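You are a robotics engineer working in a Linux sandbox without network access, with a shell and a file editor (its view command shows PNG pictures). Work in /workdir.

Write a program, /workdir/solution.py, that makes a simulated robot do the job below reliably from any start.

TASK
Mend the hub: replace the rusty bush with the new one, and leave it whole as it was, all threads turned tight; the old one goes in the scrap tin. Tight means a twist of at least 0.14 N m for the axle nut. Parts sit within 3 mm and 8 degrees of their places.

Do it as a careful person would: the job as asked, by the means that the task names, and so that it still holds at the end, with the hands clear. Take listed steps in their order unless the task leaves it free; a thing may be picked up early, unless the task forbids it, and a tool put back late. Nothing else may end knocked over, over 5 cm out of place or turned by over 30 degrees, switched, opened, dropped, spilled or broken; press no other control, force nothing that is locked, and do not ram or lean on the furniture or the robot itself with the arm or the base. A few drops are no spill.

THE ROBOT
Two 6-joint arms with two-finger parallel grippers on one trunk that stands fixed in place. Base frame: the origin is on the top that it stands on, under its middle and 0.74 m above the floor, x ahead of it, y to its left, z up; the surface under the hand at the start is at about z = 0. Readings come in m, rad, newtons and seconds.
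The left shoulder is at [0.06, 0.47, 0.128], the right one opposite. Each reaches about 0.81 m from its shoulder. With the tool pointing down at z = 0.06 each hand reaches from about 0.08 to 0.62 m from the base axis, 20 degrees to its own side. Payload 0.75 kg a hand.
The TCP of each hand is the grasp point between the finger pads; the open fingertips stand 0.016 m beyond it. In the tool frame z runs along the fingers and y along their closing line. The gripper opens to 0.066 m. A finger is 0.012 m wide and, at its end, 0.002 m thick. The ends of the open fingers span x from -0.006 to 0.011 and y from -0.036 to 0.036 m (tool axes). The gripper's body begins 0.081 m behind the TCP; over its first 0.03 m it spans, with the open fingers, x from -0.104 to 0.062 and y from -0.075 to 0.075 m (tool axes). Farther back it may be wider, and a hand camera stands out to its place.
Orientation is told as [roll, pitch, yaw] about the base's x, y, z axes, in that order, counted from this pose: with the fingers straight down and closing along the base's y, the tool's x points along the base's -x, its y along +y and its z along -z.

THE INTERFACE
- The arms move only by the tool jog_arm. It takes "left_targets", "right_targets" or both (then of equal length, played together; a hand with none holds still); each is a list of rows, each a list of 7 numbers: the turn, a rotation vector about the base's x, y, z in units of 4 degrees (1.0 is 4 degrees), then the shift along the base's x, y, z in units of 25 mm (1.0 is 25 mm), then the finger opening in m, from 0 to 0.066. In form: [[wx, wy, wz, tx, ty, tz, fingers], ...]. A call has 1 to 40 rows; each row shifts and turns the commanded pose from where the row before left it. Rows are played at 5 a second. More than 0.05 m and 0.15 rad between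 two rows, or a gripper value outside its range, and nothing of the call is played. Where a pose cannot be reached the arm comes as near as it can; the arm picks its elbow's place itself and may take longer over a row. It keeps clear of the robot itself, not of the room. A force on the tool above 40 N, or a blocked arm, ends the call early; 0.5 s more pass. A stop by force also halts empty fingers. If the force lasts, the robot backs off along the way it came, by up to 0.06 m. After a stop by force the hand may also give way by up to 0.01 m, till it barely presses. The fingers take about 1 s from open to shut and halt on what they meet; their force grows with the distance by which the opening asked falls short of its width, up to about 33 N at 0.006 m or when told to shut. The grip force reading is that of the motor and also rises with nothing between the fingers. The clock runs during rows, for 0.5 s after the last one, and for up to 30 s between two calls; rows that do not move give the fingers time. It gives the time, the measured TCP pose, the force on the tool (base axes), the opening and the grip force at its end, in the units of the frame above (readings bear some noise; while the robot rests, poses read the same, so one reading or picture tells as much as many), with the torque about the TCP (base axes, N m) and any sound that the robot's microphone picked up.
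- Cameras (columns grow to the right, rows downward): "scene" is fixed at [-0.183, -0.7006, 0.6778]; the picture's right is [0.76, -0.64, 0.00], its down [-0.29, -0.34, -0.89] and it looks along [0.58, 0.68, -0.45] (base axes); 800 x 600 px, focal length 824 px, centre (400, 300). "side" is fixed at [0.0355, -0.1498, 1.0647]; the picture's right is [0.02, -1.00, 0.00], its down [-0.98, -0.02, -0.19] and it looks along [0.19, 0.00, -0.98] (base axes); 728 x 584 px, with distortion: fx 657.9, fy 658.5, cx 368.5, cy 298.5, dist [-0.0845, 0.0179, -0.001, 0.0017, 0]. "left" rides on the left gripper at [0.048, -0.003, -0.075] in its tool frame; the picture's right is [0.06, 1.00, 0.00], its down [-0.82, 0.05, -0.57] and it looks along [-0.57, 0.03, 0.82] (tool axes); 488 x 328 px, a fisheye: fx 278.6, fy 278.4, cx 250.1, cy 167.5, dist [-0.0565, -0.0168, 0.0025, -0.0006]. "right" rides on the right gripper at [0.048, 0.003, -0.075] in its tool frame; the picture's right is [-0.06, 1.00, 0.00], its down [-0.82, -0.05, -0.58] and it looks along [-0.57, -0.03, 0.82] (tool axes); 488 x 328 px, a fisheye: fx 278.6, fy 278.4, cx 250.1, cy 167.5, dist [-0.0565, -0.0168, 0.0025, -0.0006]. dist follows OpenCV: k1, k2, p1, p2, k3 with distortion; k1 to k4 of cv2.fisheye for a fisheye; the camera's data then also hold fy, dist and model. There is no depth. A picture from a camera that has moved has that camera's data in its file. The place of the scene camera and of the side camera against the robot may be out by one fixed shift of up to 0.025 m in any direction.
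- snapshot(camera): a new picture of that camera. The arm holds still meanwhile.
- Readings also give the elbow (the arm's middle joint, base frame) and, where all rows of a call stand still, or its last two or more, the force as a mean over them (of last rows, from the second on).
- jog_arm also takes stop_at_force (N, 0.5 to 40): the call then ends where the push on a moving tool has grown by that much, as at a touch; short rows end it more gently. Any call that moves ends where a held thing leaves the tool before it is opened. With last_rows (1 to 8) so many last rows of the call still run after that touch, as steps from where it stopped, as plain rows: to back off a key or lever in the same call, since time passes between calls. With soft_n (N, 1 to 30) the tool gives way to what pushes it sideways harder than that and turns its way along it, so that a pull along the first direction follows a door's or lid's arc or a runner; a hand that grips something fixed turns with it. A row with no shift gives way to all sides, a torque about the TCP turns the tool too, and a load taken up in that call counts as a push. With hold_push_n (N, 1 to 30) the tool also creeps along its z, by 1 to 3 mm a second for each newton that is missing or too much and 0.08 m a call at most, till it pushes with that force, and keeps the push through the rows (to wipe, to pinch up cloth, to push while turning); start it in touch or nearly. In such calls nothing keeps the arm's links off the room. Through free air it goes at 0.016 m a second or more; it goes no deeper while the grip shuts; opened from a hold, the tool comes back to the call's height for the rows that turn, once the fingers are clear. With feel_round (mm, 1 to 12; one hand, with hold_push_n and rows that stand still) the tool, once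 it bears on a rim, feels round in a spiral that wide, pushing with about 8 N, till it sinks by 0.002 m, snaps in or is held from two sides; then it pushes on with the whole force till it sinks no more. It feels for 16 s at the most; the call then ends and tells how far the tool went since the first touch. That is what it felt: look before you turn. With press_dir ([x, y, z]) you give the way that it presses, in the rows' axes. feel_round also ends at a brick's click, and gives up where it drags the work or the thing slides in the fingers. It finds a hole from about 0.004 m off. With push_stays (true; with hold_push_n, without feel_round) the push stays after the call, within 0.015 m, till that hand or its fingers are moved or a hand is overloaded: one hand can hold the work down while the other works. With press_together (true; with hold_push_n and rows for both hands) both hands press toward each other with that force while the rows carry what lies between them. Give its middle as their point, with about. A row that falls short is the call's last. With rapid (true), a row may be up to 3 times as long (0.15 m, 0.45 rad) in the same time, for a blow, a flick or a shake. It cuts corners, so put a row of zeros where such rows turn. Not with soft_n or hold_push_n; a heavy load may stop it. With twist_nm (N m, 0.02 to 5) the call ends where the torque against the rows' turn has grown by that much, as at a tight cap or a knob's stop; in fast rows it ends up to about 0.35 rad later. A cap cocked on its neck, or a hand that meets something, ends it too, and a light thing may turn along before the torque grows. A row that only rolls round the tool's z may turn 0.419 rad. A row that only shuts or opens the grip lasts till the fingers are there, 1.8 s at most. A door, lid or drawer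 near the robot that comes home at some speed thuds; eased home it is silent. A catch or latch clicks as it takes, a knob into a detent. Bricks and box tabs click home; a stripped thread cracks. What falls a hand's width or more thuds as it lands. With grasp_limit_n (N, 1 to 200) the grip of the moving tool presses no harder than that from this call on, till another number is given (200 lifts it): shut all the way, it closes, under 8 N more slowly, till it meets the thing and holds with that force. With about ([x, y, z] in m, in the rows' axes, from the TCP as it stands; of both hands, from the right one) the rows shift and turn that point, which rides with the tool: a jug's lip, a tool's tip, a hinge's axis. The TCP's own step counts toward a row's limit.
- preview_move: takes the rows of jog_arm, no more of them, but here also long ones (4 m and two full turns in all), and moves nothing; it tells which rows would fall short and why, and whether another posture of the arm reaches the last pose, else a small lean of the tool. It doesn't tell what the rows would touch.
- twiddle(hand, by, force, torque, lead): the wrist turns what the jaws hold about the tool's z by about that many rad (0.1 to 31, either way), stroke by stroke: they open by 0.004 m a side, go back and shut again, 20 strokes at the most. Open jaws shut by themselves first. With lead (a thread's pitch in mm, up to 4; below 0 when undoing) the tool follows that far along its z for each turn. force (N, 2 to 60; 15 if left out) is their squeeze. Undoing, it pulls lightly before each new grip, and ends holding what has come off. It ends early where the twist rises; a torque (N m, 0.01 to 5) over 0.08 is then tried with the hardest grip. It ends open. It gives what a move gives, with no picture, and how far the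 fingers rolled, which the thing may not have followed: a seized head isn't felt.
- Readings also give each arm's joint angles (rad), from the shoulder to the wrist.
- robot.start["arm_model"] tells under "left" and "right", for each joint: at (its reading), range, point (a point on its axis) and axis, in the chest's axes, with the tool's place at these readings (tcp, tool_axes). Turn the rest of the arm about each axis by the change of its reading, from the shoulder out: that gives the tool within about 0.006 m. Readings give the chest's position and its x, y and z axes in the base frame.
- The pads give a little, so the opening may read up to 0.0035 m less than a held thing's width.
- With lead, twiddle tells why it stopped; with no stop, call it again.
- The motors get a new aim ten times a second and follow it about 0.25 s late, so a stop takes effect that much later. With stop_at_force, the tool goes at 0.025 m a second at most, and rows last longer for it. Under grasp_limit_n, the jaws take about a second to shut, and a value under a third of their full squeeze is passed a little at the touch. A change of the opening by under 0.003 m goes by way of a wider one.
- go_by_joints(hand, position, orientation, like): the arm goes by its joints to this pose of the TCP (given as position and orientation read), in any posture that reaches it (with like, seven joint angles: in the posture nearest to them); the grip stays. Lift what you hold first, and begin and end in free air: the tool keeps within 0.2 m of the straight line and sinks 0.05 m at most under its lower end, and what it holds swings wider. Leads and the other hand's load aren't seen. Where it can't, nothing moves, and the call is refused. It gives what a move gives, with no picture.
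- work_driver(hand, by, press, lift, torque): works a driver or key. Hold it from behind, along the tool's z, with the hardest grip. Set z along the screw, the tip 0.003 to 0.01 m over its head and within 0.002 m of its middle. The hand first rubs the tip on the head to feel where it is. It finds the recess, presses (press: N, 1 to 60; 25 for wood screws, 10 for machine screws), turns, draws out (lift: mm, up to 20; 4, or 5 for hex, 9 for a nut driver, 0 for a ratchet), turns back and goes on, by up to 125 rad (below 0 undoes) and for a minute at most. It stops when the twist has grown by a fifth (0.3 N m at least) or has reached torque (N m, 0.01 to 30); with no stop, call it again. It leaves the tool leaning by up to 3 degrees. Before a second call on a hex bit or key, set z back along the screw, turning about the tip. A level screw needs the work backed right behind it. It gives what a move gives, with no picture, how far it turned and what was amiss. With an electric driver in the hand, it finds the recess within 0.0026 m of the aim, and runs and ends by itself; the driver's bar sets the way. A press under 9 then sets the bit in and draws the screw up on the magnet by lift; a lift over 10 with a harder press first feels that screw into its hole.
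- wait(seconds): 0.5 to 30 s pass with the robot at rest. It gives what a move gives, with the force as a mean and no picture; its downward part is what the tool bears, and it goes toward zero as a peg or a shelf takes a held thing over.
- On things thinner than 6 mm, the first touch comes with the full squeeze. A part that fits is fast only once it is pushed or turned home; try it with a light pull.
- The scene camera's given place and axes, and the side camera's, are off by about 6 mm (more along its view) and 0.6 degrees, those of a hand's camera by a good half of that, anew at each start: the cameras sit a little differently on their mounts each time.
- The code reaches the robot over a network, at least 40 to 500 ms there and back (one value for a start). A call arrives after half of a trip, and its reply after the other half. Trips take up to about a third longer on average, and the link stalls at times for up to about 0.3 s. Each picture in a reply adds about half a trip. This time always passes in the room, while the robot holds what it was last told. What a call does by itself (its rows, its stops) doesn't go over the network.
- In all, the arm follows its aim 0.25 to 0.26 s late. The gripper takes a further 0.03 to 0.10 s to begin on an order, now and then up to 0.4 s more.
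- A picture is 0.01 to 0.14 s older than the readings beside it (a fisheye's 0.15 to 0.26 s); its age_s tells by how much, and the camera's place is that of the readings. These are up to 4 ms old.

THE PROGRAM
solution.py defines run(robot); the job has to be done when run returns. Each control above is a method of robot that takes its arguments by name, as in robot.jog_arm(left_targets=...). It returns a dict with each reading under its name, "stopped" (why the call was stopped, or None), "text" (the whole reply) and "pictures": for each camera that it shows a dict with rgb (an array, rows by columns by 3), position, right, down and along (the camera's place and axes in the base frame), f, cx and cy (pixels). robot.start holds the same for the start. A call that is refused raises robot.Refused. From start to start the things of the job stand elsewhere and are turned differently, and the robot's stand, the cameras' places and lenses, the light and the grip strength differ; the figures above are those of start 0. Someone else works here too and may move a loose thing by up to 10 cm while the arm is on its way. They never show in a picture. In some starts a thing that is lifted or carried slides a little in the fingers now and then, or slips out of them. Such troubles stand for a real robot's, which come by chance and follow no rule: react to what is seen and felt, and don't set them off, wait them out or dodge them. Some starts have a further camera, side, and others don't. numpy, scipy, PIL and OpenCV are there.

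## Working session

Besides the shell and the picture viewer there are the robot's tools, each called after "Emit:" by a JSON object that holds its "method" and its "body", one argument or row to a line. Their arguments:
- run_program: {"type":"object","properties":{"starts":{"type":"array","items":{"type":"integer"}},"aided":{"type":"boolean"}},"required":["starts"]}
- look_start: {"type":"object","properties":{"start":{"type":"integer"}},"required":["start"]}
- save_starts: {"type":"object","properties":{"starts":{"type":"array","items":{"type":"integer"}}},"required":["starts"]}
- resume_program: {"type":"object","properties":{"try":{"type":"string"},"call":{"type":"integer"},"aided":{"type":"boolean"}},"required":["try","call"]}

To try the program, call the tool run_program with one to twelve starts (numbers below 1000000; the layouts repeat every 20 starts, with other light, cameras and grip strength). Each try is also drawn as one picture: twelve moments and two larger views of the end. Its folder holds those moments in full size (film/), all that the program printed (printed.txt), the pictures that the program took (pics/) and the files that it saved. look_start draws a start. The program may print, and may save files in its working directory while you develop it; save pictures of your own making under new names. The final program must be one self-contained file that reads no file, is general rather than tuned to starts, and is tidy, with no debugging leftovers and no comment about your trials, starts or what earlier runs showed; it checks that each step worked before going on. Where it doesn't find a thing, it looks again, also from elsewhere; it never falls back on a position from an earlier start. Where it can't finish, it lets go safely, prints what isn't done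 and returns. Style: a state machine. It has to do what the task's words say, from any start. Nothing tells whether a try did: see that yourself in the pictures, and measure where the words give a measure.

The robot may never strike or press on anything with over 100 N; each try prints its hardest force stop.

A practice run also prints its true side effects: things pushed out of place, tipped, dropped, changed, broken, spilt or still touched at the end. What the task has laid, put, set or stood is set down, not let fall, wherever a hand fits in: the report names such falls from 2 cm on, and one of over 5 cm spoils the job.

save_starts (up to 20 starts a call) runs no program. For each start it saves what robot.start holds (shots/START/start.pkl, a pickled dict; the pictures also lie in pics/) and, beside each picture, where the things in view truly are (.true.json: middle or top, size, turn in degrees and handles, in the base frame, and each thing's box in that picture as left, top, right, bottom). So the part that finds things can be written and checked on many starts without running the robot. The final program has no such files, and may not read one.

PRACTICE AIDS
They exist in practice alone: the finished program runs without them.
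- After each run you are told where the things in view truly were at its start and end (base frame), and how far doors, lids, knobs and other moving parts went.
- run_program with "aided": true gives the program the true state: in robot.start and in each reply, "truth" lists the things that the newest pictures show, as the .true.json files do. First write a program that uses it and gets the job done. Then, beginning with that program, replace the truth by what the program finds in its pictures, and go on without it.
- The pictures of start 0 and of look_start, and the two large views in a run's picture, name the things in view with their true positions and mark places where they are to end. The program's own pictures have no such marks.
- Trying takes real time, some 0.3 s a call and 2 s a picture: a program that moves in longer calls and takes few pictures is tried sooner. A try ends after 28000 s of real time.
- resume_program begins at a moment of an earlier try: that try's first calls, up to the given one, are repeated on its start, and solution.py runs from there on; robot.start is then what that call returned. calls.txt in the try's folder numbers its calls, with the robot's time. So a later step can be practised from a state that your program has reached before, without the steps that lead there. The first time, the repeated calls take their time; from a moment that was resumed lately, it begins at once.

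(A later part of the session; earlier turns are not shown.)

Emit:
{"method": "run_program", "body": {
  "starts": [132,133,134,135,137,138,139,140,141,142,143,144]
}}

```text
start 132: the program ran to its end; ended at 916 s after 437 calls; force stops 0; side effects: none; picture: runs/045_start132/film.png
truly, at the start (base frame, m): rear wheel hub middle [0.36, 0.05, 0.083], turned -96.0 degrees; bush middle [0.243, -0.029, 0.024], turned 34.0 degrees; gold sprocket middle [0.36, 0.05, 0.105], turned -96.0 degrees; axle spacer middle [0.36, 0.05, 0.132], turned -96.0 degrees; axle nut middle [0.36, 0.05, 0.144], turned -96.0 degrees; tin top [0.372, 0.198, 0.016], turned -92.0 degrees; scrap tin middle [0.372, 0.198, 0.027], turned -92.0 degrees; grey job board middle [0.334, 0.014, 0.01], turned -92.0 degrees; orange t-shirt middle [0.458, 0.447, 0.044], its own corners (two of the hem, then the upper outer ends) [[0.552, 0.455, 0.003], [0.448, 0.429, 0.002], [0.539, 0.576, 0.012], [0.527, 0.388, 0.001]], the middle of its top edge [0.348, 0.479, 0.005], 12% lying open; rear hub leaflet middle [0.6, 0.045, 0.133], turned -90.0 degrees
truly, at the end (base frame, m): rear wheel hub middle [0.36, 0.05, 0.083], turned -96.0 degrees; bush middle [0.337, 0.078, 0.09], turned 46.0 degrees; gold sprocket middle [0.36, 0.05, 0.105], turned -95.0 degrees; axle spacer middle [0.36, 0.05, 0.132], turned -95.0 degrees; axle nut middle [0.36, 0.05, 0.144], turned 94.0 degrees; rusty bush middle [0.37, 0.195, 0.028], turned -78.0 degrees; tin top [0.372, 0.198, 0.016], turned -92.0 degrees; brake pad carton middle [0.285, -0.48, 0.011], turned -90.0 degrees; spark plug carton middle [0.215, -0.48, 0.012], turned -90.0 degrees; fork seal carton middle [0.368, -0.48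, 0.01], turned -90.0 degrees; orange t-shirt middle [0.458, 0.447, 0.044], its own corners (two of the hem, then the upper outer ends) [[0.552, 0.455, 0.003], [0.448, 0.429, 0.002], [0.539, 0.576, 0.012], [0.527, 0.388, 0.001]], the middle of its top edge [0.348, 0.479, 0.005], 12% lying open; green flat box left back ear middle [0.264, -0.59, 0.002], turned to 0.0 degrees (shut 90.0, open 0.0); scrap tin middle [0.372, 0.198, 0.027], turned -92.0 degrees; green flat box left lid wing middle [0.368, -0.6, 0.002], turned to 0.0 degrees (shut 90.0, open 0.0); green flat box left side middle [0.158, -0.589, 0.002], turned to 0.0 degrees (shut 90.0, open 0.0); green flat box left front ear middle [0.051, -0.589, 0.002], turned to -0.0 degrees (shut 90.0, open 0.0)
truly, parts that move: green flat box left back ear turns from 90 (shut) to 0 (open) degrees: 0 at the start, 0 to 0 on the way, 0 at the end; green flat box left lid wing turns from 90 (shut) to 0 (open) degrees: 0 at the start, 0 to 0 on the way, 0 at the end; green flat box left side turns from 90 (shut) to 0 (open) degrees: 0 at the start, 0 to 0 on the way, 0 at the end; green flat box back wall turns from 90 (shut) to 0 (open) degrees: -0 at the start, -0 to -0 on the way, -0 at the end; green flat box lid turns from 90 (shut) to 0 (open) degrees: 0 at the start, 0 to 0 on the way, 0 at the end; green flat box lid flap turns from 90 (shut) to 0 (open) degrees: 0 at the start, 0 to 0 on the way, 0 at the end; green flat box left front ear turns from 90 (shut) to 0 (open) degrees: -0 at the start, -0 to -0 on the way, -0 at the end

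start 133: the program ran to its end; ended at 878 s after 427 calls; force stops 0; side effects: none; picture: runs/045_start133/film.png
truly, at the start (base frame, m): rear wheel hub middle [0.321, 0.059, 0.083], turned -94.0 degrees; bush middle [0.256, 0.188, 0.024], turned 72.0 degrees; gold sprocket middle [0.321, 0.059, 0.105], turned -94.0 degrees; axle spacer middle [0.321, 0.059, 0.132], turned -94.0 degrees; axle nut middle [0.321, 0.059, 0.144], turned -94.0 degrees; tin top [0.349, 0.226, 0.016], turned 104.0 degrees; orange t-shirt middle [0.458, 0.447, 0.044], its own corners (two of the hem, then the upper outer ends) [[0.552, 0.455, 0.003], [0.448, 0.429, 0.002], [0.539, 0.576, 0.012], [0.527, 0.388, 0.001]], the middle of its top edge [0.348, 0.479, 0.005], 12% lying open; scrap tin middle [0.349, 0.226, 0.027], turned 104.0 degrees; brake pad carton middle [0.285, -0.48, 0.011], turned -90.0 degrees; fork seal carton middle [0.368, -0.48, 0.01], turned -90.0 degrees; spark plug carton middle [0.215, -0.48, 0.012], turned -90.0 degrees; green flat box left back ear middle [0.264, -0.59, 0.002], turned to 0.0 degrees (shut 90.0, open 0.0); green flat box left lid wing middle [0.368, -0.6, 0.002], turned to 0.0 degrees (shut 90.0, open 0.0); green flat box left side middle [0.158, -0.589, 0.002], turned to 0.0 degrees (shut 90.0, open 0.0); green flat box back wall middle [0.264, -0.71, 0.002], turned to -0.0 degrees (shut 90.0, open 0.0); green flat box lid middle [0.365, -0.71, 0.002], turned to 0.0 degrees (shut 90.0, open 0.0)
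truly, at the end (base frame, m): rear wheel hub middle [0.321, 0.058, 0.083], turned -94.0 degrees; bush middle [0.297, 0.086, 0.09], turned 68.0 degrees; gold sprocket middle [0.322, 0.059, 0.105], turned -94.0 degrees; axle spacer middle [0.321, 0.058, 0.132], turned -94.0 degrees; axle nut middle [0.321, 0.058, 0.144], turned 162.0 degrees; rusty bush middle [0.352, 0.222, 0.028], turned -80.0 degrees; tin top [0.35, 0.225, 0.016], turned 104.0 degrees; brake pad carton middle [0.285, -0.48, 0.011], turned -90.0 degrees; orange t-shirt middle [0.458, 0.447, 0.044], its own corners (two of the hem, then the upper outer ends) [[0.552, 0.455, 0.003], [0.448, 0.429, 0.002], [0.539, 0.576, 0.012], [0.527, 0.388, 0.001]], the middle of its top edge [0.348, 0.479, 0.005], 12% lying open; spark plug carton middle [0.215, -0.48, 0.012], turned -90.0 degrees; fork seal carton middle [0.368, -0.48, 0.01], turned -90.0 degrees; scrap tin middle [0.35, 0.225, 0.027], turned 104.0 degrees; green flat box left back ear middle [0.264, -0.59, 0.002], turned to 0.0 degrees (shut 90.0, open 0.0); green flat box left side middle [0.158, -0.589, 0.002], turned to 0.0 degrees (shut 90.0, open 0.0); green flat box left lid wing middle [0.368, -0.6, 0.002], turned to 0.0 degrees (shut 90.0, open 0.0); green flat box left front ear middle [0.051, -0.589, 0.002], turned to -0.0 degrees (shut 90.0, open 0.0)
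truly, parts that move: green flat box left back ear turns from 90 (shut) to 0 (open) degrees: 0 at the start, 0 to 0 on the way, 0 at the end; green flat box left lid wing turns from 90 (shut) to 0 (open) degrees: 0 at the start, 0 to 0 on the way, 0 at the end; green flat box left side turns from 90 (shut) to 0 (open) degrees: 0 at the start, 0 to 0 on the way, 0 at the end; green flat box back wall turns from 90 (shut) to 0 (open) degrees: -0 at the start, -0 to -0 on the way, -0 at the end; green flat box lid turns from 90 (shut) to 0 (open) degrees: 0 at the start, 0 to 0 on the way, 0 at the end; green flat box left front ear turns from 90 (shut) to 0 (open) degrees: -0 at the start, -0 to -0 on the way, -0 at the end

start 134: the program ran to its end; ended at 1160 s after 448 calls; force stops 0; side effects: none; picture: runs/045_start134/film.png
truly, at the start (base frame, m): rear wheel hub middle [0.316, -0.073, 0.083], turned -99.0 degrees; bush middle [0.254, 0.079, 0.024], turned -39.0 degrees; gold sprocket middle [0.316, -0.073, 0.105], turned -99.0 degrees; axle spacer middle [0.316, -0.073, 0.132], turned -99.0 degrees; axle nut middle [0.316, -0.073, 0.144], turned -99.0 degrees; tin top [0.37, 0.212, 0.016], turned -91.0 degrees; grey job board middle [0.337, 0.028, 0.01], turned -91.0 degrees; scrap tin middle [0.37, 0.212, 0.027], turned -91.0 degrees; rear hub leaflet middle [0.594, 0.014, 0.133], turned -90.0 degrees
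truly, at the end (base frame, m): rear wheel hub middle [0.317, -0.072, 0.083], turned -98.0 degrees; bush middle [0.339, -0.102, 0.09], turned -98.0 degrees; bush middle [0.346, -0.05, 0.09], turned -98.0 degrees; bush middle [0.295, -0.04, 0.098], turned 113.0 degrees; bush middle [0.287, -0.094, 0.09], turned -98.0 degrees; gold sprocket middle [0.276, -0.36, 0.021], turned -128.0 degrees; axle spacer middle [0.152, -0.245, 0.007], turned -88.0 degrees; axle nut middle [0.295, -0.234, 0.018], turned 11.0 degrees; rusty bush middle [0.376, 0.217, 0.028], turned -75.0 degrees; tin top [0.37, 0.212, 0.016], turned -91.0 degrees; brake pad carton middle [0.285, -0.48, 0.011], turned -90.0 degrees; spark plug carton middle [0.215, -0.48, 0.012], turned -90.0 degrees; fork seal carton middle [0.368, -0.48, 0.01], turned -90.0 degrees; orange t-shirt middle [0.458, 0.448, 0.044], its own corners (two of the hem, then the upper outer ends) [[0.552, 0.456, 0.003], [0.448, 0.429, 0.002], [0.539, 0.576, 0.012], [0.527, 0.388, 0.001]], the middle of its top edge [0.348, 0.479, 0.005], 12% lying open; green flat box left back ear middle [0.264, -0.589, 0.002], turned to 0.0 degrees (shut 90.0, open 0.0); scrap tin middle [0.37, 0.212, 0.027], turned -91.0 degrees
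truly, parts that move: green flat box left back ear turns from 90 (shut) to 0 (open) degrees: 0 at the start, 0 to 0 on the way, 0 at the end; green flat box left lid wing turns from 90 (shut) to 0 (open) degrees: 0 at the start, 0 to 0 on the way, 0 at the end; green flat box left side turns from 90 (shut) to 0 (open) degrees: 0 at the start, 0 to 0 on the way, 0 at the end; green flat box back wall turns from 90 (shut) to 0 (open) degrees: -0 at the start, -0 to -0 on the way, -0 at the end; green flat box lid turns from 90 (shut) to 0 (open) degrees: 0 at the start, 0 to 0 on the way, 0 at the end; green flat box left front ear turns from 90 (shut) to 0 (open) degrees: -0 at the start, -0 to -0 on the way, -0 at the end
[239] fit_new_bush: the new bush does not show on its seat
[278] fit_new_bush: the new bush is nowhere to be seen
[315] fit_new_bush: the new bush is nowhere to be seen
[328] fit_new_bush: the new bush is no longer where it was
[370] fit_new_bush: the new bush is nowhere to be seen
[409] fit_new_bush: the new bush is nowhere to be seen
[446] fit_new_bush: the new bush is nowhere to be seen
The hub is not mended: the step "fit new bush" and those after it are not done.

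start 135: the program ran to its end; ended at 916 s after 457 calls; force stops 0; side effects: none; picture: runs/045_start135/film.png
truly, at the start (base frame, m): rear wheel hub middle [0.336, 0.05, 0.083], turned -112.0 degrees; bush middle [0.23, 0.174, 0.024], turned -9.0 degrees; gold sprocket middle [0.336, 0.05, 0.105], turned -112.0 degrees; axle spacer middle [0.336, 0.05, 0.132], turned -112.0 degrees; axle nut middle [0.336, 0.05, 0.144], turned -112.0 degrees; rusty bush middle [0.322, 0.084, 0.09], turned -112.0 degrees; tin top [0.351, 0.231, 0.016], turned 175.0 degrees; scrap tin middle [0.351, 0.231, 0.027], turned 175.0 degrees; grey job board middle [0.334, 0.079, 0.01], turned -91.0 degrees; rear hub leaflet middle [0.602, 0.058, 0.133], turned -92.0 degrees; orange t-shirt middle [0.458, 0.497, 0.044], its own corners (two of the hem, then the upper outer ends) [[0.552, 0.505, 0.003], [0.448, 0.479, 0.002], [0.539, 0.626, 0.012], [0.527, 0.438, 0.001]], the middle of its top edge [0.348, 0.529, 0.005], 12% lying open
truly, at the end (base frame, m): rear wheel hub middle [0.336, 0.05, 0.083], turned -112.0 degrees; bush middle [0.322, 0.084, 0.09], turned -1.0 degrees; gold sprocket middle [0.337, 0.05, 0.105], turned -112.0 degrees; axle spacer middle [0.336, 0.05, 0.132], turned -116.0 degrees; axle nut middle [0.336, 0.05, 0.144], turned 97.0 degrees; rusty bush middle [0.353, 0.231, 0.028], turned -99.0 degrees; tin top [0.352, 0.23, 0.016], turned 175.0 degrees; brake pad carton middle [0.285, -0.43, 0.011], turned -90.0 degrees; spark plug carton middle [0.215, -0.43, 0.012], turned -90.0 degrees; fork seal carton middle [0.368, -0.43, 0.01], turned -90.0 degrees; green flat box left back ear middle [0.264, -0.54, 0.002], turned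 to 0.0 degrees (shut 90.0, open 0.0); scrap tin middle [0.352, 0.23, 0.027], turned 175.0 degrees; orange t-shirt middle [0.458, 0.497, 0.044], its own corners (two of the hem, then the upper outer ends) [[0.552, 0.505, 0.003], [0.448, 0.479, 0.002], [0.539, 0.626, 0.012], [0.527, 0.438, 0.001]], the middle of its top edge [0.348, 0.529, 0.005], 12% lying open; green flat box left lid wing middle [0.368, -0.55, 0.002], turned to 0.0 degrees (shut 90.0, open 0.0); green flat box left side middle [0.158, -0.539, 0.002], turned to 0.0 degrees (shut 90.0, open 0.0); green flat box back wall middle [0.264, -0.66, 0.002], turned to -0.0 degrees (shut 90.0, open 0.0)
truly, parts that move: green flat box left back ear turns from 90 (shut) to 0 (open) degrees: 0 at the start, 0 to 0 on the way, 0 at the end; green flat box left lid wing turns from 90 (shut) to 0 (open) degrees: 0 at the start, 0 to 0 on the way, 0 at the end; green flat box left side turns from 90 (shut) to 0 (open) degrees: 0 at the start, 0 to 0 on the way, 0 at the end; green flat box back wall turns from 90 (shut) to 0 (open) degrees: -0 at the start, -0 to -0 on the way, -0 at the end; green flat box lid turns from 90 (shut) to 0 (open) degrees: 0 at the start, 0 to 0 on the way, 0 at the end; green flat box lid flap turns from 90 (shut) to 0 (open) degrees: 0 at the start, 0 to 0 on the way, 0 at the end
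[245] fit_sprocket: the sprocket is no longer where it was

start 137: the program ran to its end; ended at 1065 s after 464 calls; force stops 0; side effects: none; picture: runs/045_start137/film.png
truly, at the start (base frame, m): rear wheel hub middle [0.311, -0.017, 0.083], turned -82.0 degrees; bush middle [0.359, 0.249, 0.024], turned -12.0 degrees; gold sprocket middle [0.311, -0.017, 0.105], turned -82.0 degrees; axle spacer middle [0.311, -0.017, 0.132], turned -82.0 degrees; axle nut middle [0.311, -0.017, 0.144], turned -82.0 degrees; tin top [0.166, 0.254, 0.011], turned -99.0 degrees; grey job board middle [0.333, 0.077, 0.01], turned -91.0 degrees; scrap tin middle [0.164, 0.254, 0.022], turned -99.0 degrees; rear hub leaflet middle [0.602, 0.153, 0.133], turned -91.0 degrees
truly, at the end (base frame, m): rear wheel hub middle [0.312, -0.016, 0.083], turned -82.0 degrees; bush middle [0.341, -0.038, 0.09], turned -82.0 degrees; bush middle [0.334, 0.014, 0.09], turned -82.0 degrees; bush middle [0.282, 0.006, 0.09], turned -33.0 degrees; bush middle [0.29, -0.046, 0.09], turned -82.0 degrees; gold sprocket middle [0.312, -0.016, 0.105], turned -82.0 degrees; axle spacer middle [0.312, -0.016, 0.132], turned -102.0 degrees; axle nut middle [0.312, -0.016, 0.144], turned 20.0 degrees; rusty bush middle [0.153, 0.249, 0.016], turned -92.0 degrees; tin top [0.158, 0.247, 0.004], turned -91.0 degrees; brake pad carton middle [0.285, -0.43, 0.011], turned -90.0 degrees; spark plug carton middle [0.215, -0.43, 0.012], turned -90.0 degrees; fork seal carton middle [0.368, -0.43, 0.01], turned -90.0 degrees; orange t-shirt middle [0.458, 0.498, 0.044], its own corners (two of the hem, then the upper outer ends) [[0.552, 0.506, 0.003], [0.448, 0.479, 0.002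], [0.539, 0.626, 0.012], [0.527, 0.438, 0.001]], the middle of its top edge [0.348, 0.529, 0.005], 12% lying open; green flat box left back ear middle [0.264, -0.539, 0.002], turned to 0.0 degrees (shut 90.0, open 0.0); green flat box left lid wing middle [0.368, -0.549, 0.002], turned to 0.0 degrees (shut 90.0, open 0.0)
truly, parts that move: green flat box left back ear turns from 90 (shut) to 0 (open) degrees: 0 at the start, 0 to 0 on the way, 0 at the end; green flat box left lid wing turns from 90 (shut) to 0 (open) degrees: 0 at the start, 0 to 0 on the way, 0 at the end; green flat box left side turns from 90 (shut) to 0 (open) degrees: 0 at the start, 0 to 0 on the way, 0 at the end; green flat box back wall turns from 90 (shut) to 0 (open) degrees: -0 at the start, -0 to -0 on the way, -0 at the end; green flat box lid turns from 90 (shut) to 0 (open) degrees: 0 at the start, 0 to 0 on the way, 0 at the end
[269] fit_sprocket: the sprocket is no longer where it was

start 138: the program ran to its end; ended at 851 s after 437 calls; force stops 0; side effects: none; picture: runs/045_start138/film.png
truly, at the start (base frame, m): rear wheel hub middle [0.322, -0.076, 0.083], turned -116.0 degrees; bush middle [0.209, 0.244, 0.024], turned 88.0 degrees; gold sprocket middle [0.322, -0.076, 0.105], turned -116.0 degrees; axle spacer middle [0.322, -0.076, 0.132], turned -116.0 degrees; axle nut middle [0.322, -0.076, 0.144], turned -116.0 degrees; tin top [0.396, 0.113, 0.016], turned 3.0 degrees; grey job board middle [0.33, 0.045, 0.01], turned -90.0 degrees; scrap tin middle [0.396, 0.113, 0.027], turned 3.0 degrees; rear hub leaflet middle [0.603, 0.072, 0.133], turned -87.0 degrees; brake pad carton middle [0.285, -0.48, 0.011], turned -90.0 degrees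; spark plug carton middle [0.215, -0.48, 0.012], turned -90.0 degrees; fork seal carton middle [0.368, -0.48, 0.01], turned -90.0 degrees
truly, at the end (base frame, m): rear wheel hub middle [0.323, -0.075, 0.083], turned -116.0 degrees; bush middle [0.335, -0.11, 0.09], turned -116.0 degrees; bush middle [0.358, -0.063, 0.09], turned -116.0 degrees; bush middle [0.311, -0.04, 0.09], turned 87.0 degrees; bush middle [0.288, -0.087, 0.09], turned -116.0 degrees; gold sprocket middle [0.324, -0.075, 0.105], turned -116.0 degrees; axle spacer middle [0.323, -0.075, 0.132], turned -116.0 degrees; axle nut middle [0.323, -0.075, 0.144], turned 85.0 degrees; rusty bush middle [0.392, 0.105, 0.028], turned -100.0 degrees; tin top [0.396, 0.114, 0.016], turned 3.0 degrees; brake pad carton middle [0.285, -0.48, 0.011], turned -90.0 degrees; orange t-shirt middle [0.458, 0.448, 0.044], its own corners (two of the hem, then the upper outer ends) [[0.552, 0.456, 0.003], [0.448, 0.429, 0.002], [0.539, 0.576, 0.012], [0.527, 0.388, 0.001]], the middle of its top edge [0.348, 0.479, 0.005], 12% lying open; spark plug carton middle [0.215, -0.48, 0.012], turned -90.0 degrees; fork seal carton middle [0.368, -0.48, 0.01], turned -90.0 degrees; green flat box left back ear middle [0.264, -0.589, 0.002], turned to 0.0 degrees (shut 90.0, open 0.0); green flat box left lid wing middle [0.368, -0.599, 0.002], turned to 0.0 degrees (shut 90.0, open 0.0)
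truly, parts that move: green flat box left back ear turns from 90 (shut) to 0 (open) degrees: 0 at the start, 0 to 0 on the way, 0 at the end; green flat box left lid wing turns from 90 (shut) to 0 (open) degrees: 0 at the start, 0 to 0 on the way, 0 at the end; green flat box left side turns from 90 (shut) to 0 (open) degrees: 0 at the start, 0 to 0 on the way, 0 at the end; green flat box left front ear turns from 90 (shut) to 0 (open) degrees: -0 at the start, -0 to -0 on the way, -0 at the end; green flat box back wall turns from 90 (shut) to 0 (open) degrees: -0 at the start, -0 to -0 on the way, -0 at the end; green flat box lid turns from 90 (shut) to 0 (open) degrees: 0 at the start, 0 to 0 on the way, 0 at the end

start 139: the program ran to its end; ended at 889 s after 453 calls; force stops 0; side effects: none; picture: runs/045_start139/film.png
truly, at the start (base frame, m): rear wheel hub middle [0.377, 0.003, 0.083], turned -87.0 degrees; bush middle [0.211, 0.061, 0.024], turned 149.0 degrees; gold sprocket middle [0.377, 0.003, 0.105], turned -87.0 degrees; axle spacer middle [0.377, 0.003, 0.132], turned -87.0 degrees; axle nut middle [0.377, 0.003, 0.144], turned -87.0 degrees; tin top [0.362, 0.212, 0.016], turned -169.0 degrees; scrap tin middle [0.362, 0.212, 0.027], turned -169.0 degrees; grey job board middle [0.331, 0.053, 0.01], turned -91.0 degrees; rear hub leaflet middle [0.612, 0.029, 0.133], turned -90.0 degrees; orange t-shirt middle [0.458, 0.447, 0.044], its own corners (two of the hem, then the upper outer ends) [[0.552, 0.455, 0.003], [0.448, 0.429, 0.002], [0.539, 0.576, 0.012], [0.527, 0.388, 0.001]], the middle of its top edge [0.348, 0.479, 0.005], 12% lying open
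truly, at the end (base frame, m): rear wheel hub middle [0.377, 0.004, 0.083], turned -87.0 degrees; bush middle [0.349, 0.029, 0.09], turned 161.0 degrees; gold sprocket middle [0.377, 0.004, 0.105], turned -87.0 degrees; axle spacer middle [0.378, 0.004, 0.132], turned -87.0 degrees; axle nut middle [0.377, 0.004, 0.144], turned -108.0 degrees; rusty bush middle [0.365, 0.212, 0.028], turned -69.0 degrees; tin top [0.362, 0.212, 0.016], turned -169.0 degrees; brake pad carton middle [0.285, -0.48, 0.011], turned -90.0 degrees; spark plug carton middle [0.215, -0.48, 0.012], turned -90.0 degrees; fork seal carton middle [0.368, -0.48, 0.01], turned -90.0 degrees; orange t-shirt middle [0.458, 0.447, 0.044], its own corners (two of the hem, then the upper outer ends) [[0.552, 0.455, 0.003], [0.448, 0.429, 0.002], [0.539, 0.576, 0.012], [0.527, 0.388, 0.001]], the middle of its top edge [0.348, 0.479, 0.005], 12% lying open; scrap tin middle [0.362, 0.212, 0.027], turned -169.0 degrees; green flat box left back ear middle [0.264, -0.59, 0.002], turned to 0.0 degrees (shut 90.0, open 0.0); green flat box left lid wing middle [0.368, -0.6, 0.002], turned to 0.0 degrees (shut 90.0, open 0.0); green flat box left side middle [0.158, -0.589, 0.002], turned to 0.0 degrees (shut 90.0, open 0.0); green flat box left front ear middle [0.051, -0.589, 0.002], turned to -0.0 degrees (shut 90.0, open 0.0)
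truly, parts that move: green flat box left back ear turns from 90 (shut) to 0 (open) degrees: 0 at the start, 0 to 0 on the way, 0 at the end; green flat box left lid wing turns from 90 (shut) to 0 (open) degrees: 0 at the start, 0 to 0 on the way, 0 at the end; green flat box left side turns from 90 (shut) to 0 (open) degrees: 0 at the start, 0 to 0 on the way, 0 at the end; green flat box back wall turns from 90 (shut) to 0 (open) degrees: -0 at the start, -0 to -0 on the way, -0 at the end; green flat box lid turns from 90 (shut) to 0 (open) degrees: 0 at the start, 0 to 0 on the way, 0 at the end; green flat box lid flap turns from 90 (shut) to 0 (open) degrees: 0 at the start, 0 to 0 on the way, 0 at the end; green flat box left front ear turns from 90 (shut) to 0 (open) degrees: -0 at the start, -0 to -0 on the way, -0 at the end

start 140: the program ran to its end; ended at 920 s after 446 calls; force stops 0; side effects: none; picture: runs/045_start140/film.png
truly, at the start (base frame, m): rear wheel hub middle [0.348, 0.057, 0.083], turned -115.0 degrees; bush middle [0.36, 0.022, 0.09], turned -115.0 degrees; bush middle [0.216, 0.268, 0.024], turned 24.0 degrees; bush middle [0.313, 0.044, 0.09], turned -115.0 degrees; gold sprocket middle [0.348, 0.057, 0.105], turned -115.0 degrees; axle spacer middle [0.348, 0.057, 0.132], turned -115.0 degrees; axle nut middle [0.348, 0.057, 0.144], turned -115.0 degrees; tin top [0.179, 0.095, 0.013], turned 112.0 degrees; brake pad carton middle [0.285, -0.48, 0.011], turned -90.0 degrees; fork seal carton middle [0.368, -0.48, 0.01], turned -90.0 degrees; spark plug carton middle [0.215, -0.48, 0.012], turned -90.0 degrees; scrap tin middle [0.178, 0.095, 0.024], turned 112.0 degrees; green flat box left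 back ear middle [0.264, -0.59, 0.002], turned to 0.0 degrees (shut 90.0, open 0.0); grey job board middle [0.33, 0.045, 0.01], turned -90.0 degrees; green flat box left lid wing middle [0.368, -0.6, 0.002], turned to 0.0 degrees (shut 90.0, open 0.0); green flat box left side middle [0.158, -0.589, 0.002], turned to 0.0 degrees (shut 90.0, open 0.0)
truly, at the end (base frame, m): rear wheel hub middle [0.348, 0.057, 0.083], turned -115.0 degrees; bush middle [0.36, 0.022, 0.09], turned -115.0 degrees; bush middle [0.335, 0.092, 0.09], turned 20.0 degrees; bush middle [0.313, 0.044, 0.09], turned -115.0 degrees; gold sprocket middle [0.348, 0.057, 0.105], turned -115.0 degrees; axle spacer middle [0.348, 0.056, 0.132], turned -117.0 degrees; axle nut middle [0.348, 0.057, 0.144], turned 93.0 degrees; rusty bush middle [0.151, 0.117, 0.016], turned -137.0 degrees; tin top [0.148, 0.121, 0.004], turned 89.0 degrees; brake pad carton middle [0.285, -0.48, 0.011], turned -90.0 degrees; spark plug carton middle [0.215, -0.48, 0.012], turned -90.0 degrees; fork seal carton middle [0.368, -0.48, 0.01], turned -90.0 degrees; orange t-shirt middle [0.458, 0.447, 0.044], its own corners (two of the hem, then the upper outer ends) [[0.552, 0.455, 0.003], [0.448, 0.429, 0.002], [0.539, 0.576, 0.012], [0.527, 0.388, 0.001]], the middle of its top edge [0.348, 0.479, 0.005], 12% lying open; green flat box left back ear middle [0.264, -0.59, 0.002], turned to 0.0 degrees (shut 90.0, open 0.0); green flat box left lid wing middle [0.368, -0.6, 0.002], turned to 0.0 degrees (shut 90.0, open 0.0); green flat box left side middle [0.158, -0.589, 0.002], turned to 0.0 degrees (shut 90.0, open 0.0)
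truly, parts that move: green flat box left back ear turns from 90 (shut) to 0 (open) degrees: 0 at the start, 0 to 0 on the way, 0 at the end; green flat box left lid wing turns from 90 (shut) to 0 (open) degrees: 0 at the start, 0 to 0 on the way, 0 at the end; green flat box left side turns from 90 (shut) to 0 (open) degrees: 0 at the start, 0 to 0 on the way, 0 at the end; green flat box left front ear turns from 90 (shut) to 0 (open) degrees: -0 at the start, -0 to -0 on the way, -0 at the end

start 141: the program ran to its end; ended at 879 s after 451 calls; force stops 0; side effects: none; picture: runs/045_start141/film.png
truly, at the start (base frame, m): rear wheel hub middle [0.335, 0.011, 0.083], turned -115.0 degrees; bush middle [0.306, 0.147, 0.024], turned -128.0 degrees; gold sprocket middle [0.335, 0.011, 0.105], turned -115.0 degrees; axle spacer middle [0.335, 0.011, 0.132], turned -115.0 degrees; axle nut middle [0.335, 0.011, 0.144], turned -115.0 degrees; tin top [0.268, 0.287, 0.016], turned 1.0 degrees; scrap tin middle [0.268, 0.287, 0.027], turned 1.0 degrees; brake pad carton middle [0.285, -0.48, 0.011], turned -90.0 degrees; fork seal carton middle [0.368, -0.48, 0.01], turned -90.0 degrees; spark plug carton middle [0.215, -0.48, 0.012], turned -90.0 degrees; green flat box left back ear middle [0.264, -0.59, 0.002], turned to 0.0 degrees (shut 90.0, open 0.0); grey job board middle [0.337, 0.047, 0.01], turned -93.0 degrees; green flat box left lid wing middle [0.368, -0.6, 0.002], turned to 0.0 degrees (shut 90.0, open 0.0); green flat box left side middle [0.158, -0.589, 0.002], turned to 0.0 degrees (shut 90.0, open 0.0); orange t-shirt middle [0.458, 0.447, 0.044], its own corners (two of the hem, then the upper outer ends)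 [[0.552, 0.455, 0.003], [0.448, 0.429, 0.002], [0.539, 0.576, 0.012], [0.527, 0.388, 0.001]], the middle of its top edge [0.348, 0.479, 0.005], 12% lying open; green flat box back wall middle [0.264, -0.71, 0.002], turned to -0.0 degrees (shut 90.0, open 0.0)
truly, at the end (base frame, m): rear wheel hub middle [0.336, 0.01, 0.083], turned -115.0 degrees; bush middle [0.324, 0.045, 0.09], turned -124.0 degrees; gold sprocket middle [0.337, 0.01, 0.105], turned -115.0 degrees; axle spacer middle [0.336, 0.01, 0.132], turned 14.0 degrees; axle nut middle [0.336, 0.01, 0.144], turned 95.0 degrees; rusty bush middle [0.273, 0.281, 0.028], turned -100.0 degrees; tin top [0.269, 0.285, 0.016], turned 1.0 degrees; brake pad carton middle [0.285, -0.48, 0.011], turned -90.0 degrees; scrap tin middle [0.269, 0.285, 0.027], turned 1.0 degrees; spark plug carton middle [0.215, -0.48, 0.012], turned -90.0 degrees; fork seal carton middle [0.368, -0.48, 0.01], turned -90.0 degrees; orange t-shirt middle [0.458, 0.447, 0.044], its own corners (two of the hem, then the upper outer ends) [[0.552, 0.455, 0.003], [0.448, 0.429, 0.002], [0.539, 0.576, 0.012], [0.527, 0.388, 0.001]], the middle of its top edge [0.348, 0.479, 0.005], 12% lying open; green flat box left back ear middle [0.264, -0.59, 0.002], turned to 0.0 degrees (shut 90.0, open 0.0); green flat box left lid wing middle [0.368, -0.6, 0.002], turned to 0.0 degrees (shut 90.0, open 0.0); green flat box left side middle [0.158, -0.589, 0.002], turned to 0.0 degrees (shut 90.0, open 0.0); green flat box left front ear middle [0.051, -0.589, 0.002], turned to -0.0 degrees (shut 90.0, open 0.0)
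truly, parts that move: green flat box left back ear turns from 90 (shut) to 0 (open) degrees: 0 at the start, 0 to 0 on the way, 0 at the end; green flat box left lid wing turns from 90 (shut) to 0 (open) degrees: 0 at the start, 0 to 0 on the way, 0 at the end; green flat box left side turns from 90 (shut) to 0 (open) degrees: 0 at the start, 0 to 0 on the way, 0 at the end; green flat box back wall turns from 90 (shut) to 0 (open) degrees: -0 at the start, -0 to -0 on the way, -0 at the end; green flat box lid turns from 90 (shut) to 0 (open) degrees: 0 at the start, 0 to 0 on the way, 0 at the end; green flat box left front ear turns from 90 (shut) to 0 (open) degrees: -0 at the start, -0 to -0 on the way, -0 at the end
[327] fit_nut: the axle nut is no longer where it was

start 142: the program ran to its end; ended at 1090 s after 469 calls; force stops 0; side effects: none; picture: runs/045_start142/film.png
truly, at the start (base frame, m): rear wheel hub middle [0.316, -0.032, 0.083], turned -115.0 degrees; bush middle [0.221, 0.218, 0.024], turned 121.0 degrees; gold sprocket middle [0.316, -0.032, 0.105], turned -115.0 degrees; axle spacer middle [0.316, -0.032, 0.132], turned -115.0 degrees; axle nut middle [0.316, -0.032, 0.144], turned -115.0 degrees; tin top [0.322, 0.268, 0.016], turned 47.0 degrees; grey job board middle [0.33, 0.045, 0.01], turned -90.0 degrees; scrap tin middle [0.322, 0.268, 0.027], turned 47.0 degrees; rear hub leaflet middle [0.592, 0.017, 0.133], turned -86.0 degrees
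truly, at the end (base frame, m): rear wheel hub middle [0.316, -0.032, 0.083], turned -115.0 degrees; bush middle [0.329, -0.067, 0.09], turned -115.0 degrees; bush middle [0.351, -0.02, 0.09], turned -115.0 degrees; bush middle [0.304, 0.002, 0.09], turned 115.0 degrees; bush middle [0.281, -0.045, 0.09], turned -115.0 degrees; gold sprocket middle [0.316, -0.032, 0.105], turned -115.0 degrees; axle spacer middle [0.316, -0.032, 0.132], turned -116.0 degrees; axle nut middle [0.316, -0.032, 0.144], turned -11.0 degrees; rusty bush middle [0.315, 0.266, 0.028], turned -90.0 degrees; tin top [0.323, 0.268, 0.016], turned 47.0 degrees; brake pad carton middle [0.285, -0.48, 0.011], turned -90.0 degrees; spark plug carton middle [0.215, -0.48, 0.012], turned -90.0 degrees; orange t-shirt middle [0.458, 0.448, 0.044], its own corners (two of the hem, then the upper outer ends) [[0.552, 0.456, 0.003], [0.448, 0.429, 0.002], [0.539, 0.576, 0.012], [0.527, 0.388, 0.001]], the middle of its top edge [0.348, 0.479, 0.005], 12% lying open; fork seal carton middle [0.368, -0.48, 0.01], turned -90.0 degrees; scrap tin middle [0.323, 0.268, 0.027], turned 47.0 degrees; green flat box left back ear middle [0.264, -0.589, 0.002], turned to 0.0 degrees (shut 90.0, open 0.0)
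truly, parts that move: green flat box left back ear turns from 90 (shut) to 0 (open) degrees: 0 at the start, 0 to 0 on the way, 0 at the end; green flat box left lid wing turns from 90 (shut) to 0 (open) degrees: 0 at the start, 0 to 0 on the way, 0 at the end; green flat box left side turns from 90 (shut) to 0 (open) degrees: 0 at the start, 0 to 0 on the way, 0 at the end; green flat box left front ear turns from 90 (shut) to 0 (open) degrees: -0 at the start, -0 to -0 on the way, -0 at the end; green flat box back wall turns from 90 (shut) to 0 (open) degrees: -0 at the start, -0 to -0 on the way, -0 at the end

start 143: the program ran to its end; ended at 1344 s after 695 calls; force stops 0; side effects: none; picture: runs/045_start143/film.png
truly, at the start (base frame, m): rear wheel hub middle [0.325, -0.046, 0.083], turned -46.0 degrees; bush middle [0.236, 0.108, 0.024], turned -149.0 degrees; gold sprocket middle [0.325, -0.046, 0.105], turned -46.0 degrees; axle spacer middle [0.325, -0.046, 0.132], turned -46.0 degrees; axle nut middle [0.325, -0.046, 0.144], turned -46.0 degrees; tin top [0.365, 0.191, 0.016], turned -135.0 degrees; scrap tin middle [0.365, 0.191, 0.027], turned -135.0 degrees; grey job board middle [0.33, 0.045, 0.01], turned -90.0 degrees; rear hub leaflet middle [0.598, 0.04, 0.133], turned -95.0 degrees
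truly, at the end (base frame, m): rear wheel hub middle [0.325, -0.045, 0.083], turned -46.0 degrees; bush middle [0.362, -0.046, 0.09], turned -46.0 degrees; bush middle [0.326, -0.008, 0.09], turned -46.0 degrees; bush middle [0.288, -0.045, 0.09], turned 67.0 degrees; bush middle [0.325, -0.082, 0.09], turned -46.0 degrees; gold sprocket middle [0.325, -0.046, 0.105], turned -46.0 degrees; axle spacer middle [0.326, -0.045, 0.132], turned -46.0 degrees; axle nut middle [0.325, -0.045, 0.144], turned 43.0 degrees; rusty bush middle [0.368, 0.187, 0.028], turned -50.0 degrees; tin top [0.365, 0.191, 0.016], turned -135.0 degrees; brake pad carton middle [0.285, -0.48, 0.011], turned -90.0 degrees; spark plug carton middle [0.215, -0.48, 0.012], turned -90.0 degrees; orange t-shirt middle [0.458, 0.447, 0.044], its own corners (two of the hem, then the upper outer ends) [[0.552, 0.455, 0.003], [0.448, 0.429, 0.002], [0.539, 0.576, 0.012], [0.527, 0.388, 0.001]], the middle of its top edge [0.348, 0.479, 0.005], 12% lying open; fork seal carton middle [0.368, -0.48, 0.01], turned -90.0 degrees; green flat box left back ear middle [0.264, -0.59, 0.002], turned to 0.0 degrees (shut 90.0, open 0.0); scrap tin middle [0.365, 0.191, 0.027], turned -135.0 degrees
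truly, parts that move: green flat box left back ear turns from 90 (shut) to 0 (open) degrees: 0 at the start, 0 to 0 on the way, 0 at the end; green flat box left lid wing turns from 90 (shut) to 0 (open) degrees: 0 at the start, 0 to 0 on the way, 0 at the end; green flat box left side turns from 90 (shut) to 0 (open) degrees: 0 at the start, 0 to 0 on the way, 0 at the end; green flat box back wall turns from 90 (shut) to 0 (open) degrees: -0 at the start, -0 to -0 on the way, -0 at the end; green flat box lid turns from 90 (shut) to 0 (open) degrees: 0 at the start, 0 to 0 on the way, 0 at the end; green flat box lid flap turns from 90 (shut) to 0 (open) degrees: 0 at the start, 0 to 0 on the way, 0 at the end; green flat box left front ear turns from 90 (shut) to 0 (open) degrees: -0 at the start, -0 to -0 on the way, -0 at the end
[329] fit_nut: the axle nut slipped out

start 144: the program ran to its end; ended at 949 s after 465 calls; force stops 0; side effects: none; picture: runs/045_start144/film.png
truly, at the start (base frame, m): rear wheel hub middle [0.354, 0.014, 0.083], turned -99.0 degrees; bush middle [0.172, 0.112, 0.012], turned -66.0 degrees; bush middle [0.324, -0.008, 0.09], turned -99.0 degrees; gold sprocket middle [0.354, 0.014, 0.105], turned -99.0 degrees; axle spacer middle [0.354, 0.014, 0.132], turned -99.0 degrees; axle nut middle [0.354, 0.014, 0.144], turned -99.0 degrees; tin top [0.32, 0.168, 0.016], turned -7.0 degrees; scrap tin middle [0.32, 0.168, 0.027], turned -7.0 degrees; grey job board middle [0.33, 0.045, 0.01], turned -90.0 degrees; rear hub leaflet middle [0.594, -0.057, 0.133], turned -90.0 degrees; orange t-shirt middle [0.458, 0.448, 0.044], its own corners (two of the hem, then the upper outer ends) [[0.552,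 0.456, 0.003], [0.448, 0.429, 0.002], [0.539, 0.576, 0.012], [0.527, 0.388, 0.001]], the middle of its top edge [0.348, 0.479, 0.005], 12% lying open
truly, at the end (base frame, m): rear wheel hub middle [0.354, 0.014, 0.083], turned -99.0 degrees; bush middle [0.332, 0.044, 0.09], turned -58.0 degrees; bush middle [0.324, -0.008, 0.09], turned -99.0 degrees; gold sprocket middle [0.355, 0.014, 0.105], turned -99.0 degrees; axle spacer middle [0.354, 0.014, 0.132], turned -98.0 degrees; axle nut middle [0.354, 0.014, 0.144], turned 28.0 degrees; rusty bush middle [0.316, 0.165, 0.028], turned -85.0 degrees; tin top [0.32, 0.168, 0.016], turned -7.0 degrees; brake pad carton middle [0.285, -0.48, 0.011], turned -90.0 degrees; spark plug carton middle [0.215, -0.48, 0.012], turned -90.0 degrees; fork seal carton middle [0.368, -0.48, 0.01], turned -90.0 degrees; orange t-shirt middle [0.458, 0.448, 0.044], its own corners (two of the hem, then the upper outer ends) [[0.552, 0.456, 0.003], [0.448, 0.429, 0.002], [0.539, 0.576, 0.012], [0.527, 0.388, 0.001]], the middle of its top edge [0.348, 0.479, 0.005], 12% lying open; green flat box left back ear middle [0.264, -0.589, 0.002], turned to 0.0 degrees (shut 90.0, open 0.0); green flat box left lid wing middle [0.368, -0.599, 0.002], turned to 0.0 degrees (shut 90.0, open 0.0); green flat box left side middle [0.159, -0.589, 0.002], turned to 0.0 degrees (shut 90.0, open 0.0); scrap tin middle [0.32, 0.168, 0.027], turned -7.0 degrees
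truly, parts that move: green flat box left back ear turns from 90 (shut) to 0 (open) degrees: 0 at the start, 0 to 0 on the way, 0 at the end; green flat box left lid wing turns from 90 (shut) to 0 (open) degrees: 0 at the start, 0 to 0 on the way, 0 at the end; green flat box left side turns from 90 (shut) to 0 (open) degrees: 0 at the start, 0 to 0 on the way, 0 at the end; green flat box back wall turns from 90 (shut) to 0 (open) degrees: -0 at the start, -0 to -0 on the way, -0 at the end
```

```bash
cd /workdir; awk '/===== fit_new_bush/{n++} n>=1 && n<=2' runs/045_start134/trace.txt | cut -c1-200 | head -90; echo; grep -n "# tin" runs/045_start140/trace.txt runs/045_start137/trace.txt runs/044_start126/trace.txt runs/044_start130/trace.txt
```

```text
   # ===== fit_new_bush at call 205
206 452 l [258.5 110.9 129. ] [ -0.   -0.  -61.7] F [0 0 0] Tz -0.04 gap 66.0    
207 snap45 l
   # recognise new bush 0.99 [0.2 0.1 0.8] [ 0.1  0.1 -0. ]
208 455 l [258.5 110.8 129.1] [ -0.   -0.  -61.7] F [-1  0 -1] Tz 0.0 gap 45.9    
209 458 l [267.4  87.7  62.2] [ -0.2   6.1 -60.3] F [ 1 -2  0] Tz -0.01 gap 45.9    
210 snap46 l
   # recognise new bush 1.0 [-1.6 -0.7  0. ] [ 0.1 -0.  -0. ]
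211 461 l [267.2  87.9  45.3] [ -0.1   5.9 -59.7] F [ 0  0 -1] Tz -0.02 gap 45.9    
212 462 l [266.   86.1  45.3] [ -0.1   5.6 -59.9] F [ 2 -5  0] Tz 0.01 gap 45.9    
213 464 l [266.1  86.7  45.4] [ -0.    5.7 -60.2] F [ 2 -4 -1] Tz -0.04 gap 45.9    
214 466 l [266.1  86.7  45.4] [ -0.    5.7 -60.2] F [ 2 -3  0] Tz -0.02 gap 24.7    
215 468 l [265.4  87.8  53.4] [ -0.1   5.9 -60. ] F [ 2 -5 -1] Tz 0.03 gap 24.7    
   # lift 2.0 [2.1, -4.7, -1.4]
216 470 l [265.5  87.   73.3] [ -0.1   5.9 -60.1] F [ 3 -6 -2] Tz 0.06 gap 24.7    
   # lift 2.1 [2.7, -6.0, -1.5]
217 snap47 l
   # in hand new bush 1.0 [-0.   0.2 -0.1] [ 0. -0.  0.]
218 480 l [295.8 -29.3 140.4] [ 0.   5.7 89.5] F [-3  8 -4] Tz 0.0 gap 24.7    
219 snap48 l
   # in hand new bush 0.92 [ 0.1 -0.2 -0.1] [ 0. -0. -0.]
   # hub 0.95 [ 0.7 -0.8  0.3] [1.  0.1 0.2]
220 482 l [296.5 -30.3 140. ] [-0.5  7.5 89.8] F [  6 -12   3] Tz -0.03 gap 24.7    
221 484 l [295.4 -30.  144.9] [-0.3  6.  89.6] F [-5 12 -4] Tz 0.02 gap 24.7    
222 snap49 l
   # in hand new bush 0.97 [-0. -0. -0.] [0. 0. 0.]
   # hub 0.95 [ 0.1 -0.1  0.2] [ 0.1 -0.   0.1]
223 487 l [295.2 -30.2 142. ] [-0.2  5.8 89.6] F [-2  1 -1] Tz 0.02 gap 24.7    
224 snap50 l
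   # in hand new bush 0.94 [0. 0. 0.] [ 0.  0. -0.]
   # hub 0.95 [-0.2 -0.1  0. ] [ 0. -0. -0.]
225 489 l [295.3 -29.8 137.5] [-0.   5.7 89.7] F [ 3 -5  0] Tz -0.01 gap 24.7    
226 491 l [295.7 -30.1 133.8] [-0.1  5.7 89.7] F [-5 13 -6] Tz -0.02 gap 24.7    
227 493 l [295.6 -30.2 131.7] [-0.1  5.7 89.4] F [-6 14 -5] Tz -0.05 gap 24.7    
228 495 l [295.3 -29.6 127.9] [-0.   5.5 89.5] F [-5 13 -5] Tz -0.01 gap 24.7    
229 497 l [295.5 -30.1 123.3] [-0.   5.6 89.5] F [-5 11 -4] Tz -0.05 gap 24.7    
230 499 l [295.6 -30.6 121.2] [-0.1  5.8 89.5] F [-2  6 -2] Tz 0.0 gap 24.7    
231 501 l [295.5 -30.3 120.7] [-0.2  6.  89.5] F [-2  3  3] Tz -0.02 gap 24.7    
232 503 l [296.  -29.4 117.5] [-0.1  5.9 89.6] F [-6 15 -1] Tz -0.02 gap 24.7    
233 505 l [295.8 -29.3 113.1] [-0.1  5.8 89.7] F [-6 13  1] Tz -0.06 gap 24.7    
234 507 l [295.6 -29.8 110.7] [-0.2  5.9 89.3] F [ 0 -1  8] Tz 0.02 gap 24.7    
235 508 l [295.9 -30.6 114.7] [-0.3  6.1 89.3] F [ 1 -5  2] Tz 0.01 gap 24.7    
   # lowered [ 0.4 -0.3  4.9] [-0.4 -0.3 -0.3]
236 510 l [295.8 -30.4 113.6] [-0.3  6.1 89.3] F [ 4 -9  4] Tz -0.01 gap 41.7    
237 512 l [296.7 -30.8 135.2] [-0.5  6.1 89.2] F [-2  4 -1] Tz 0.0 gap 41.7    
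238 520 l [302.2 -30.  179.8] [ -0.1 -14.3 -64.7] F [  7 -16   4] Tz 0.03 gap 65.8    
239 snap51 l
   # hub 0.75 [-0.5  0.5  0.9] [-1.1  0.2 -0.2]
   # seated new bush 0.64 [1.2 7.8 8.2] [-0.5 -0.2 -0. ]
   # fit_new_bush: the new bush does not show on its seat
240 523 l [302.2 -31.  206.3] [  0.6 -13.4 -64.6] F [-4  8 -5] Tz -0.02 gap 65.8    
   # ===== fit_new_bush at call 240
241 531 l [280.5 399.7 252.6] [-0.5 -0.6  0.3] F [0 1 1] Tz -0.03 gap 65.8    
242 538 r [286.3 -52.7 196. ] [ 0.2 -0.7 61.3] F [-3 -6 -2] Tz 0.02 gap 66.1    
243 snap52 r
   # recognise new bush 0.47 [1.6 9.6 7.5] [-0.  0. -0.]
244 541 r [309.  -76.6 186.9] [-0.1  0.5 57.8] F [2 3 0] Tz -0.01 gap 66.1    
245 snap53 r
   # hub 0.81 [ 0.8 -0.6  2.6] [ 0.1 -0.1 -0.1]
   # seated new bush 0.38 [-3.4 -7.3  7.1] [ 0.   0.1 -0. ]
   # stuck 0.54 40
   # scan [ 0.32 -0.06  0.11] [(array([ 0.337, -0.094,  0.102]), 0.99), (array([ 0.286, -0.085,  0.101]), 1.0), (array([ 0.346, -0.044,  0.102]), 0.89), (array([ 0.296, -0.029,  0.108]), 0.46), (array
246 546 r [272.9 -73.8 159.5] [ 0.  -0.  61.5] F [ 0  1 -1] Tz 0.0 gap 66.1    
247 snap54 r
   # scan [ 0.3  -0.04  0.01] [(array([ 0.359, -0.137,  0.036]), 0.28), (array([ 0.414, -0.148,  0.036]), 0.19), (array([ 0.248, -0.095,  0.038]), 0.26), (array([ 0.283, -0.106,  0.031]), 0.65), (arra
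248 550 r [335.9 -37.5 161.9] [ 0.  -0.2 57.8] F [5 7 3] Tz -0.01 gap 66.1    
249 snap55 r
   # scan [0.36 0.   0.01] [(array([0.343, 0.163, 0.031]), 0.33), (array([ 0.475, -0.07 ,  0.037]), 0.46), (array([0.489, 0.039, 0.035]), 0.26), (array([0.208, 0.048, 0.034]), 0.24), (array([ 0.466, -
250 556 r [169.2 -45.2 155. ] [-0.1  0.8 75.6] F [-1 -1 -4] Tz 0.01 gap 66.1    
251 snap56 r
   # scan [0.18 0.   0.01] [(array([0.022, 0.035, 0.036]), 0.33), (array([0.025, 0.001, 0.036]), 0.25), (array([ 0.054, -0.002,  0.035]), 0.17), (array([0.255, 0.003, 0.036]), 0.46), (array([ 0.237, -
252 561 r [ 329.2 -173.1  160.1] [-0.1 -0.  48. ] F [-2 -2 -3] Tz -0.01 gap 66.1    
253 snap57 r
   # scan [ 0.36 -0.14  0.01] [(array([ 0.503, -0.073,  0.03 ]), 0.36), (array([ 0.483, -0.136,  0.031]), 0.51), (array([ 0.367, -0.145,  0.036]), 0.25), (array([ 0.231, -0.133,  0.022]), 0.29), (arra
254 567 r [ 164.8 -181.8  158.3] [-0.1  0.3 69.8] F [ 2  3 -2] Tz -0.06 gap 66.1    
255 snap58 r
   # scan [ 0.18 -0.14  0.01] [(array([ 0.29 , -0.23 ,  0.027]), 0.43), (array([ 0.237, -0.263,  0.038]), 0.32), (array([ 0.245, -0.121,  0.031]), 0.21), (array([0.268, 0.002, 0.029]), 0.26), (array([
256 572 r [ 320.8 -303.   159.5] [-0.1  0.1 32.4] F [ 0  0 -3] Tz 0.01 gap 66.1    
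257 snap59 r
   # scan [ 0.36 -0.28  0.01] [(array([ 0.296, -0.235,  0.04 ]), 0.4), (array([ 0.231, -0.193,  0.023]), 0.29), (array([ 0.312, -0.314,  0.024]), 0.38), (array([ 0.312, -0.378,  0.036]), 0.29), (array
258 577 r [ 171.  -293.4  165.9] [-0.   9.7 57.9] F [5 6 2] Tz 0.04 gap 66.1    
259 snap60 r
   # scan [ 0.18 -0.28  0.01] [(array([ 0.288, -0.237,  0.035]), 0.39), (array([ 0.153, -0.25 ,  0.043]), 0.46), (array([ 0.242, -0.395,  0.022]), 0.26), (array([ 0.236, -0.321,  0.021]), 0.2), (array
260 585 r [ 105.  -246.3  122.4] [ 0.1 -4.9  4.9] F [ 2  3 -2] Tz 0.05 gap 66.1    
261 snap61 r
   # recognise new bush 0.44 [12.8  3.2 -5.7] [-0.   0.1  8.9]
262 594 r [ 279.5 -400.4  250.2] [-0.   0.   0.5] F [ 1  0 -2] Tz -0.04 gap 66.1    
263 598 l [331.2 177.9 162.3] [  0.    0.  -47.7] F [-1  2 -2] Tz -0.05 gap 65.8    
264 snap62 l
   # scan [0.36 0.14 0.01] [(array([0.398, 0.223, 0.035]), 0.32), (array([0.429, 0.261, 0.03 ]), 0.31), (array([0.356, 0.175, 0.036]), 0.25), (array([0.423, 0.174, 0.029]), 0.24), (array([0.506, 0.133

runs/045_start140/trace.txt:22:   # tin [0.176  0.0964 0.04  ] 112
runs/045_start140/trace.txt:248:   # tin [0.1502 0.1113 0.04  ] 90
runs/045_start140/trace.txt:267:   # tin under 1.0
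runs/045_start140/trace.txt:297:   # tin [0.1458 0.1265 0.04  ] 90
runs/045_start137/trace.txt:30:   # tin [0.1522 0.2472 0.04  ] 82
runs/045_start137/trace.txt:280:   # tin [0.1468 0.2444 0.04  ] 90
runs/045_start137/trace.txt:300:   # tin under 1.0
runs/045_start137/trace.txt:321:   # tin [0.1464 0.2435 0.04  ] 90
runs/044_start126/trace.txt:22:   # tin [0.1643 0.1872 0.04  ] 172
runs/044_start126/trace.txt:251:   # tin [0.1439 0.1815 0.04  ] 0
runs/044_start126/trace.txt:270:   # tin under 1.0
runs/044_start126/trace.txt:294:   # tin [0.1453 0.1774 0.04  ] 0
runs/044_start130/trace.txt:22:   # tin [0.1882 0.0649 0.04  ] 82
runs/044_start130/trace.txt:269:   # tin [0.1677 0.0663 0.04  ] 90
runs/044_start130/trace.txt:289:   # tin under 1.0
runs/044_start130/trace.txt:309:   # tin [0.1692 0.069  0.04  ] 90
```

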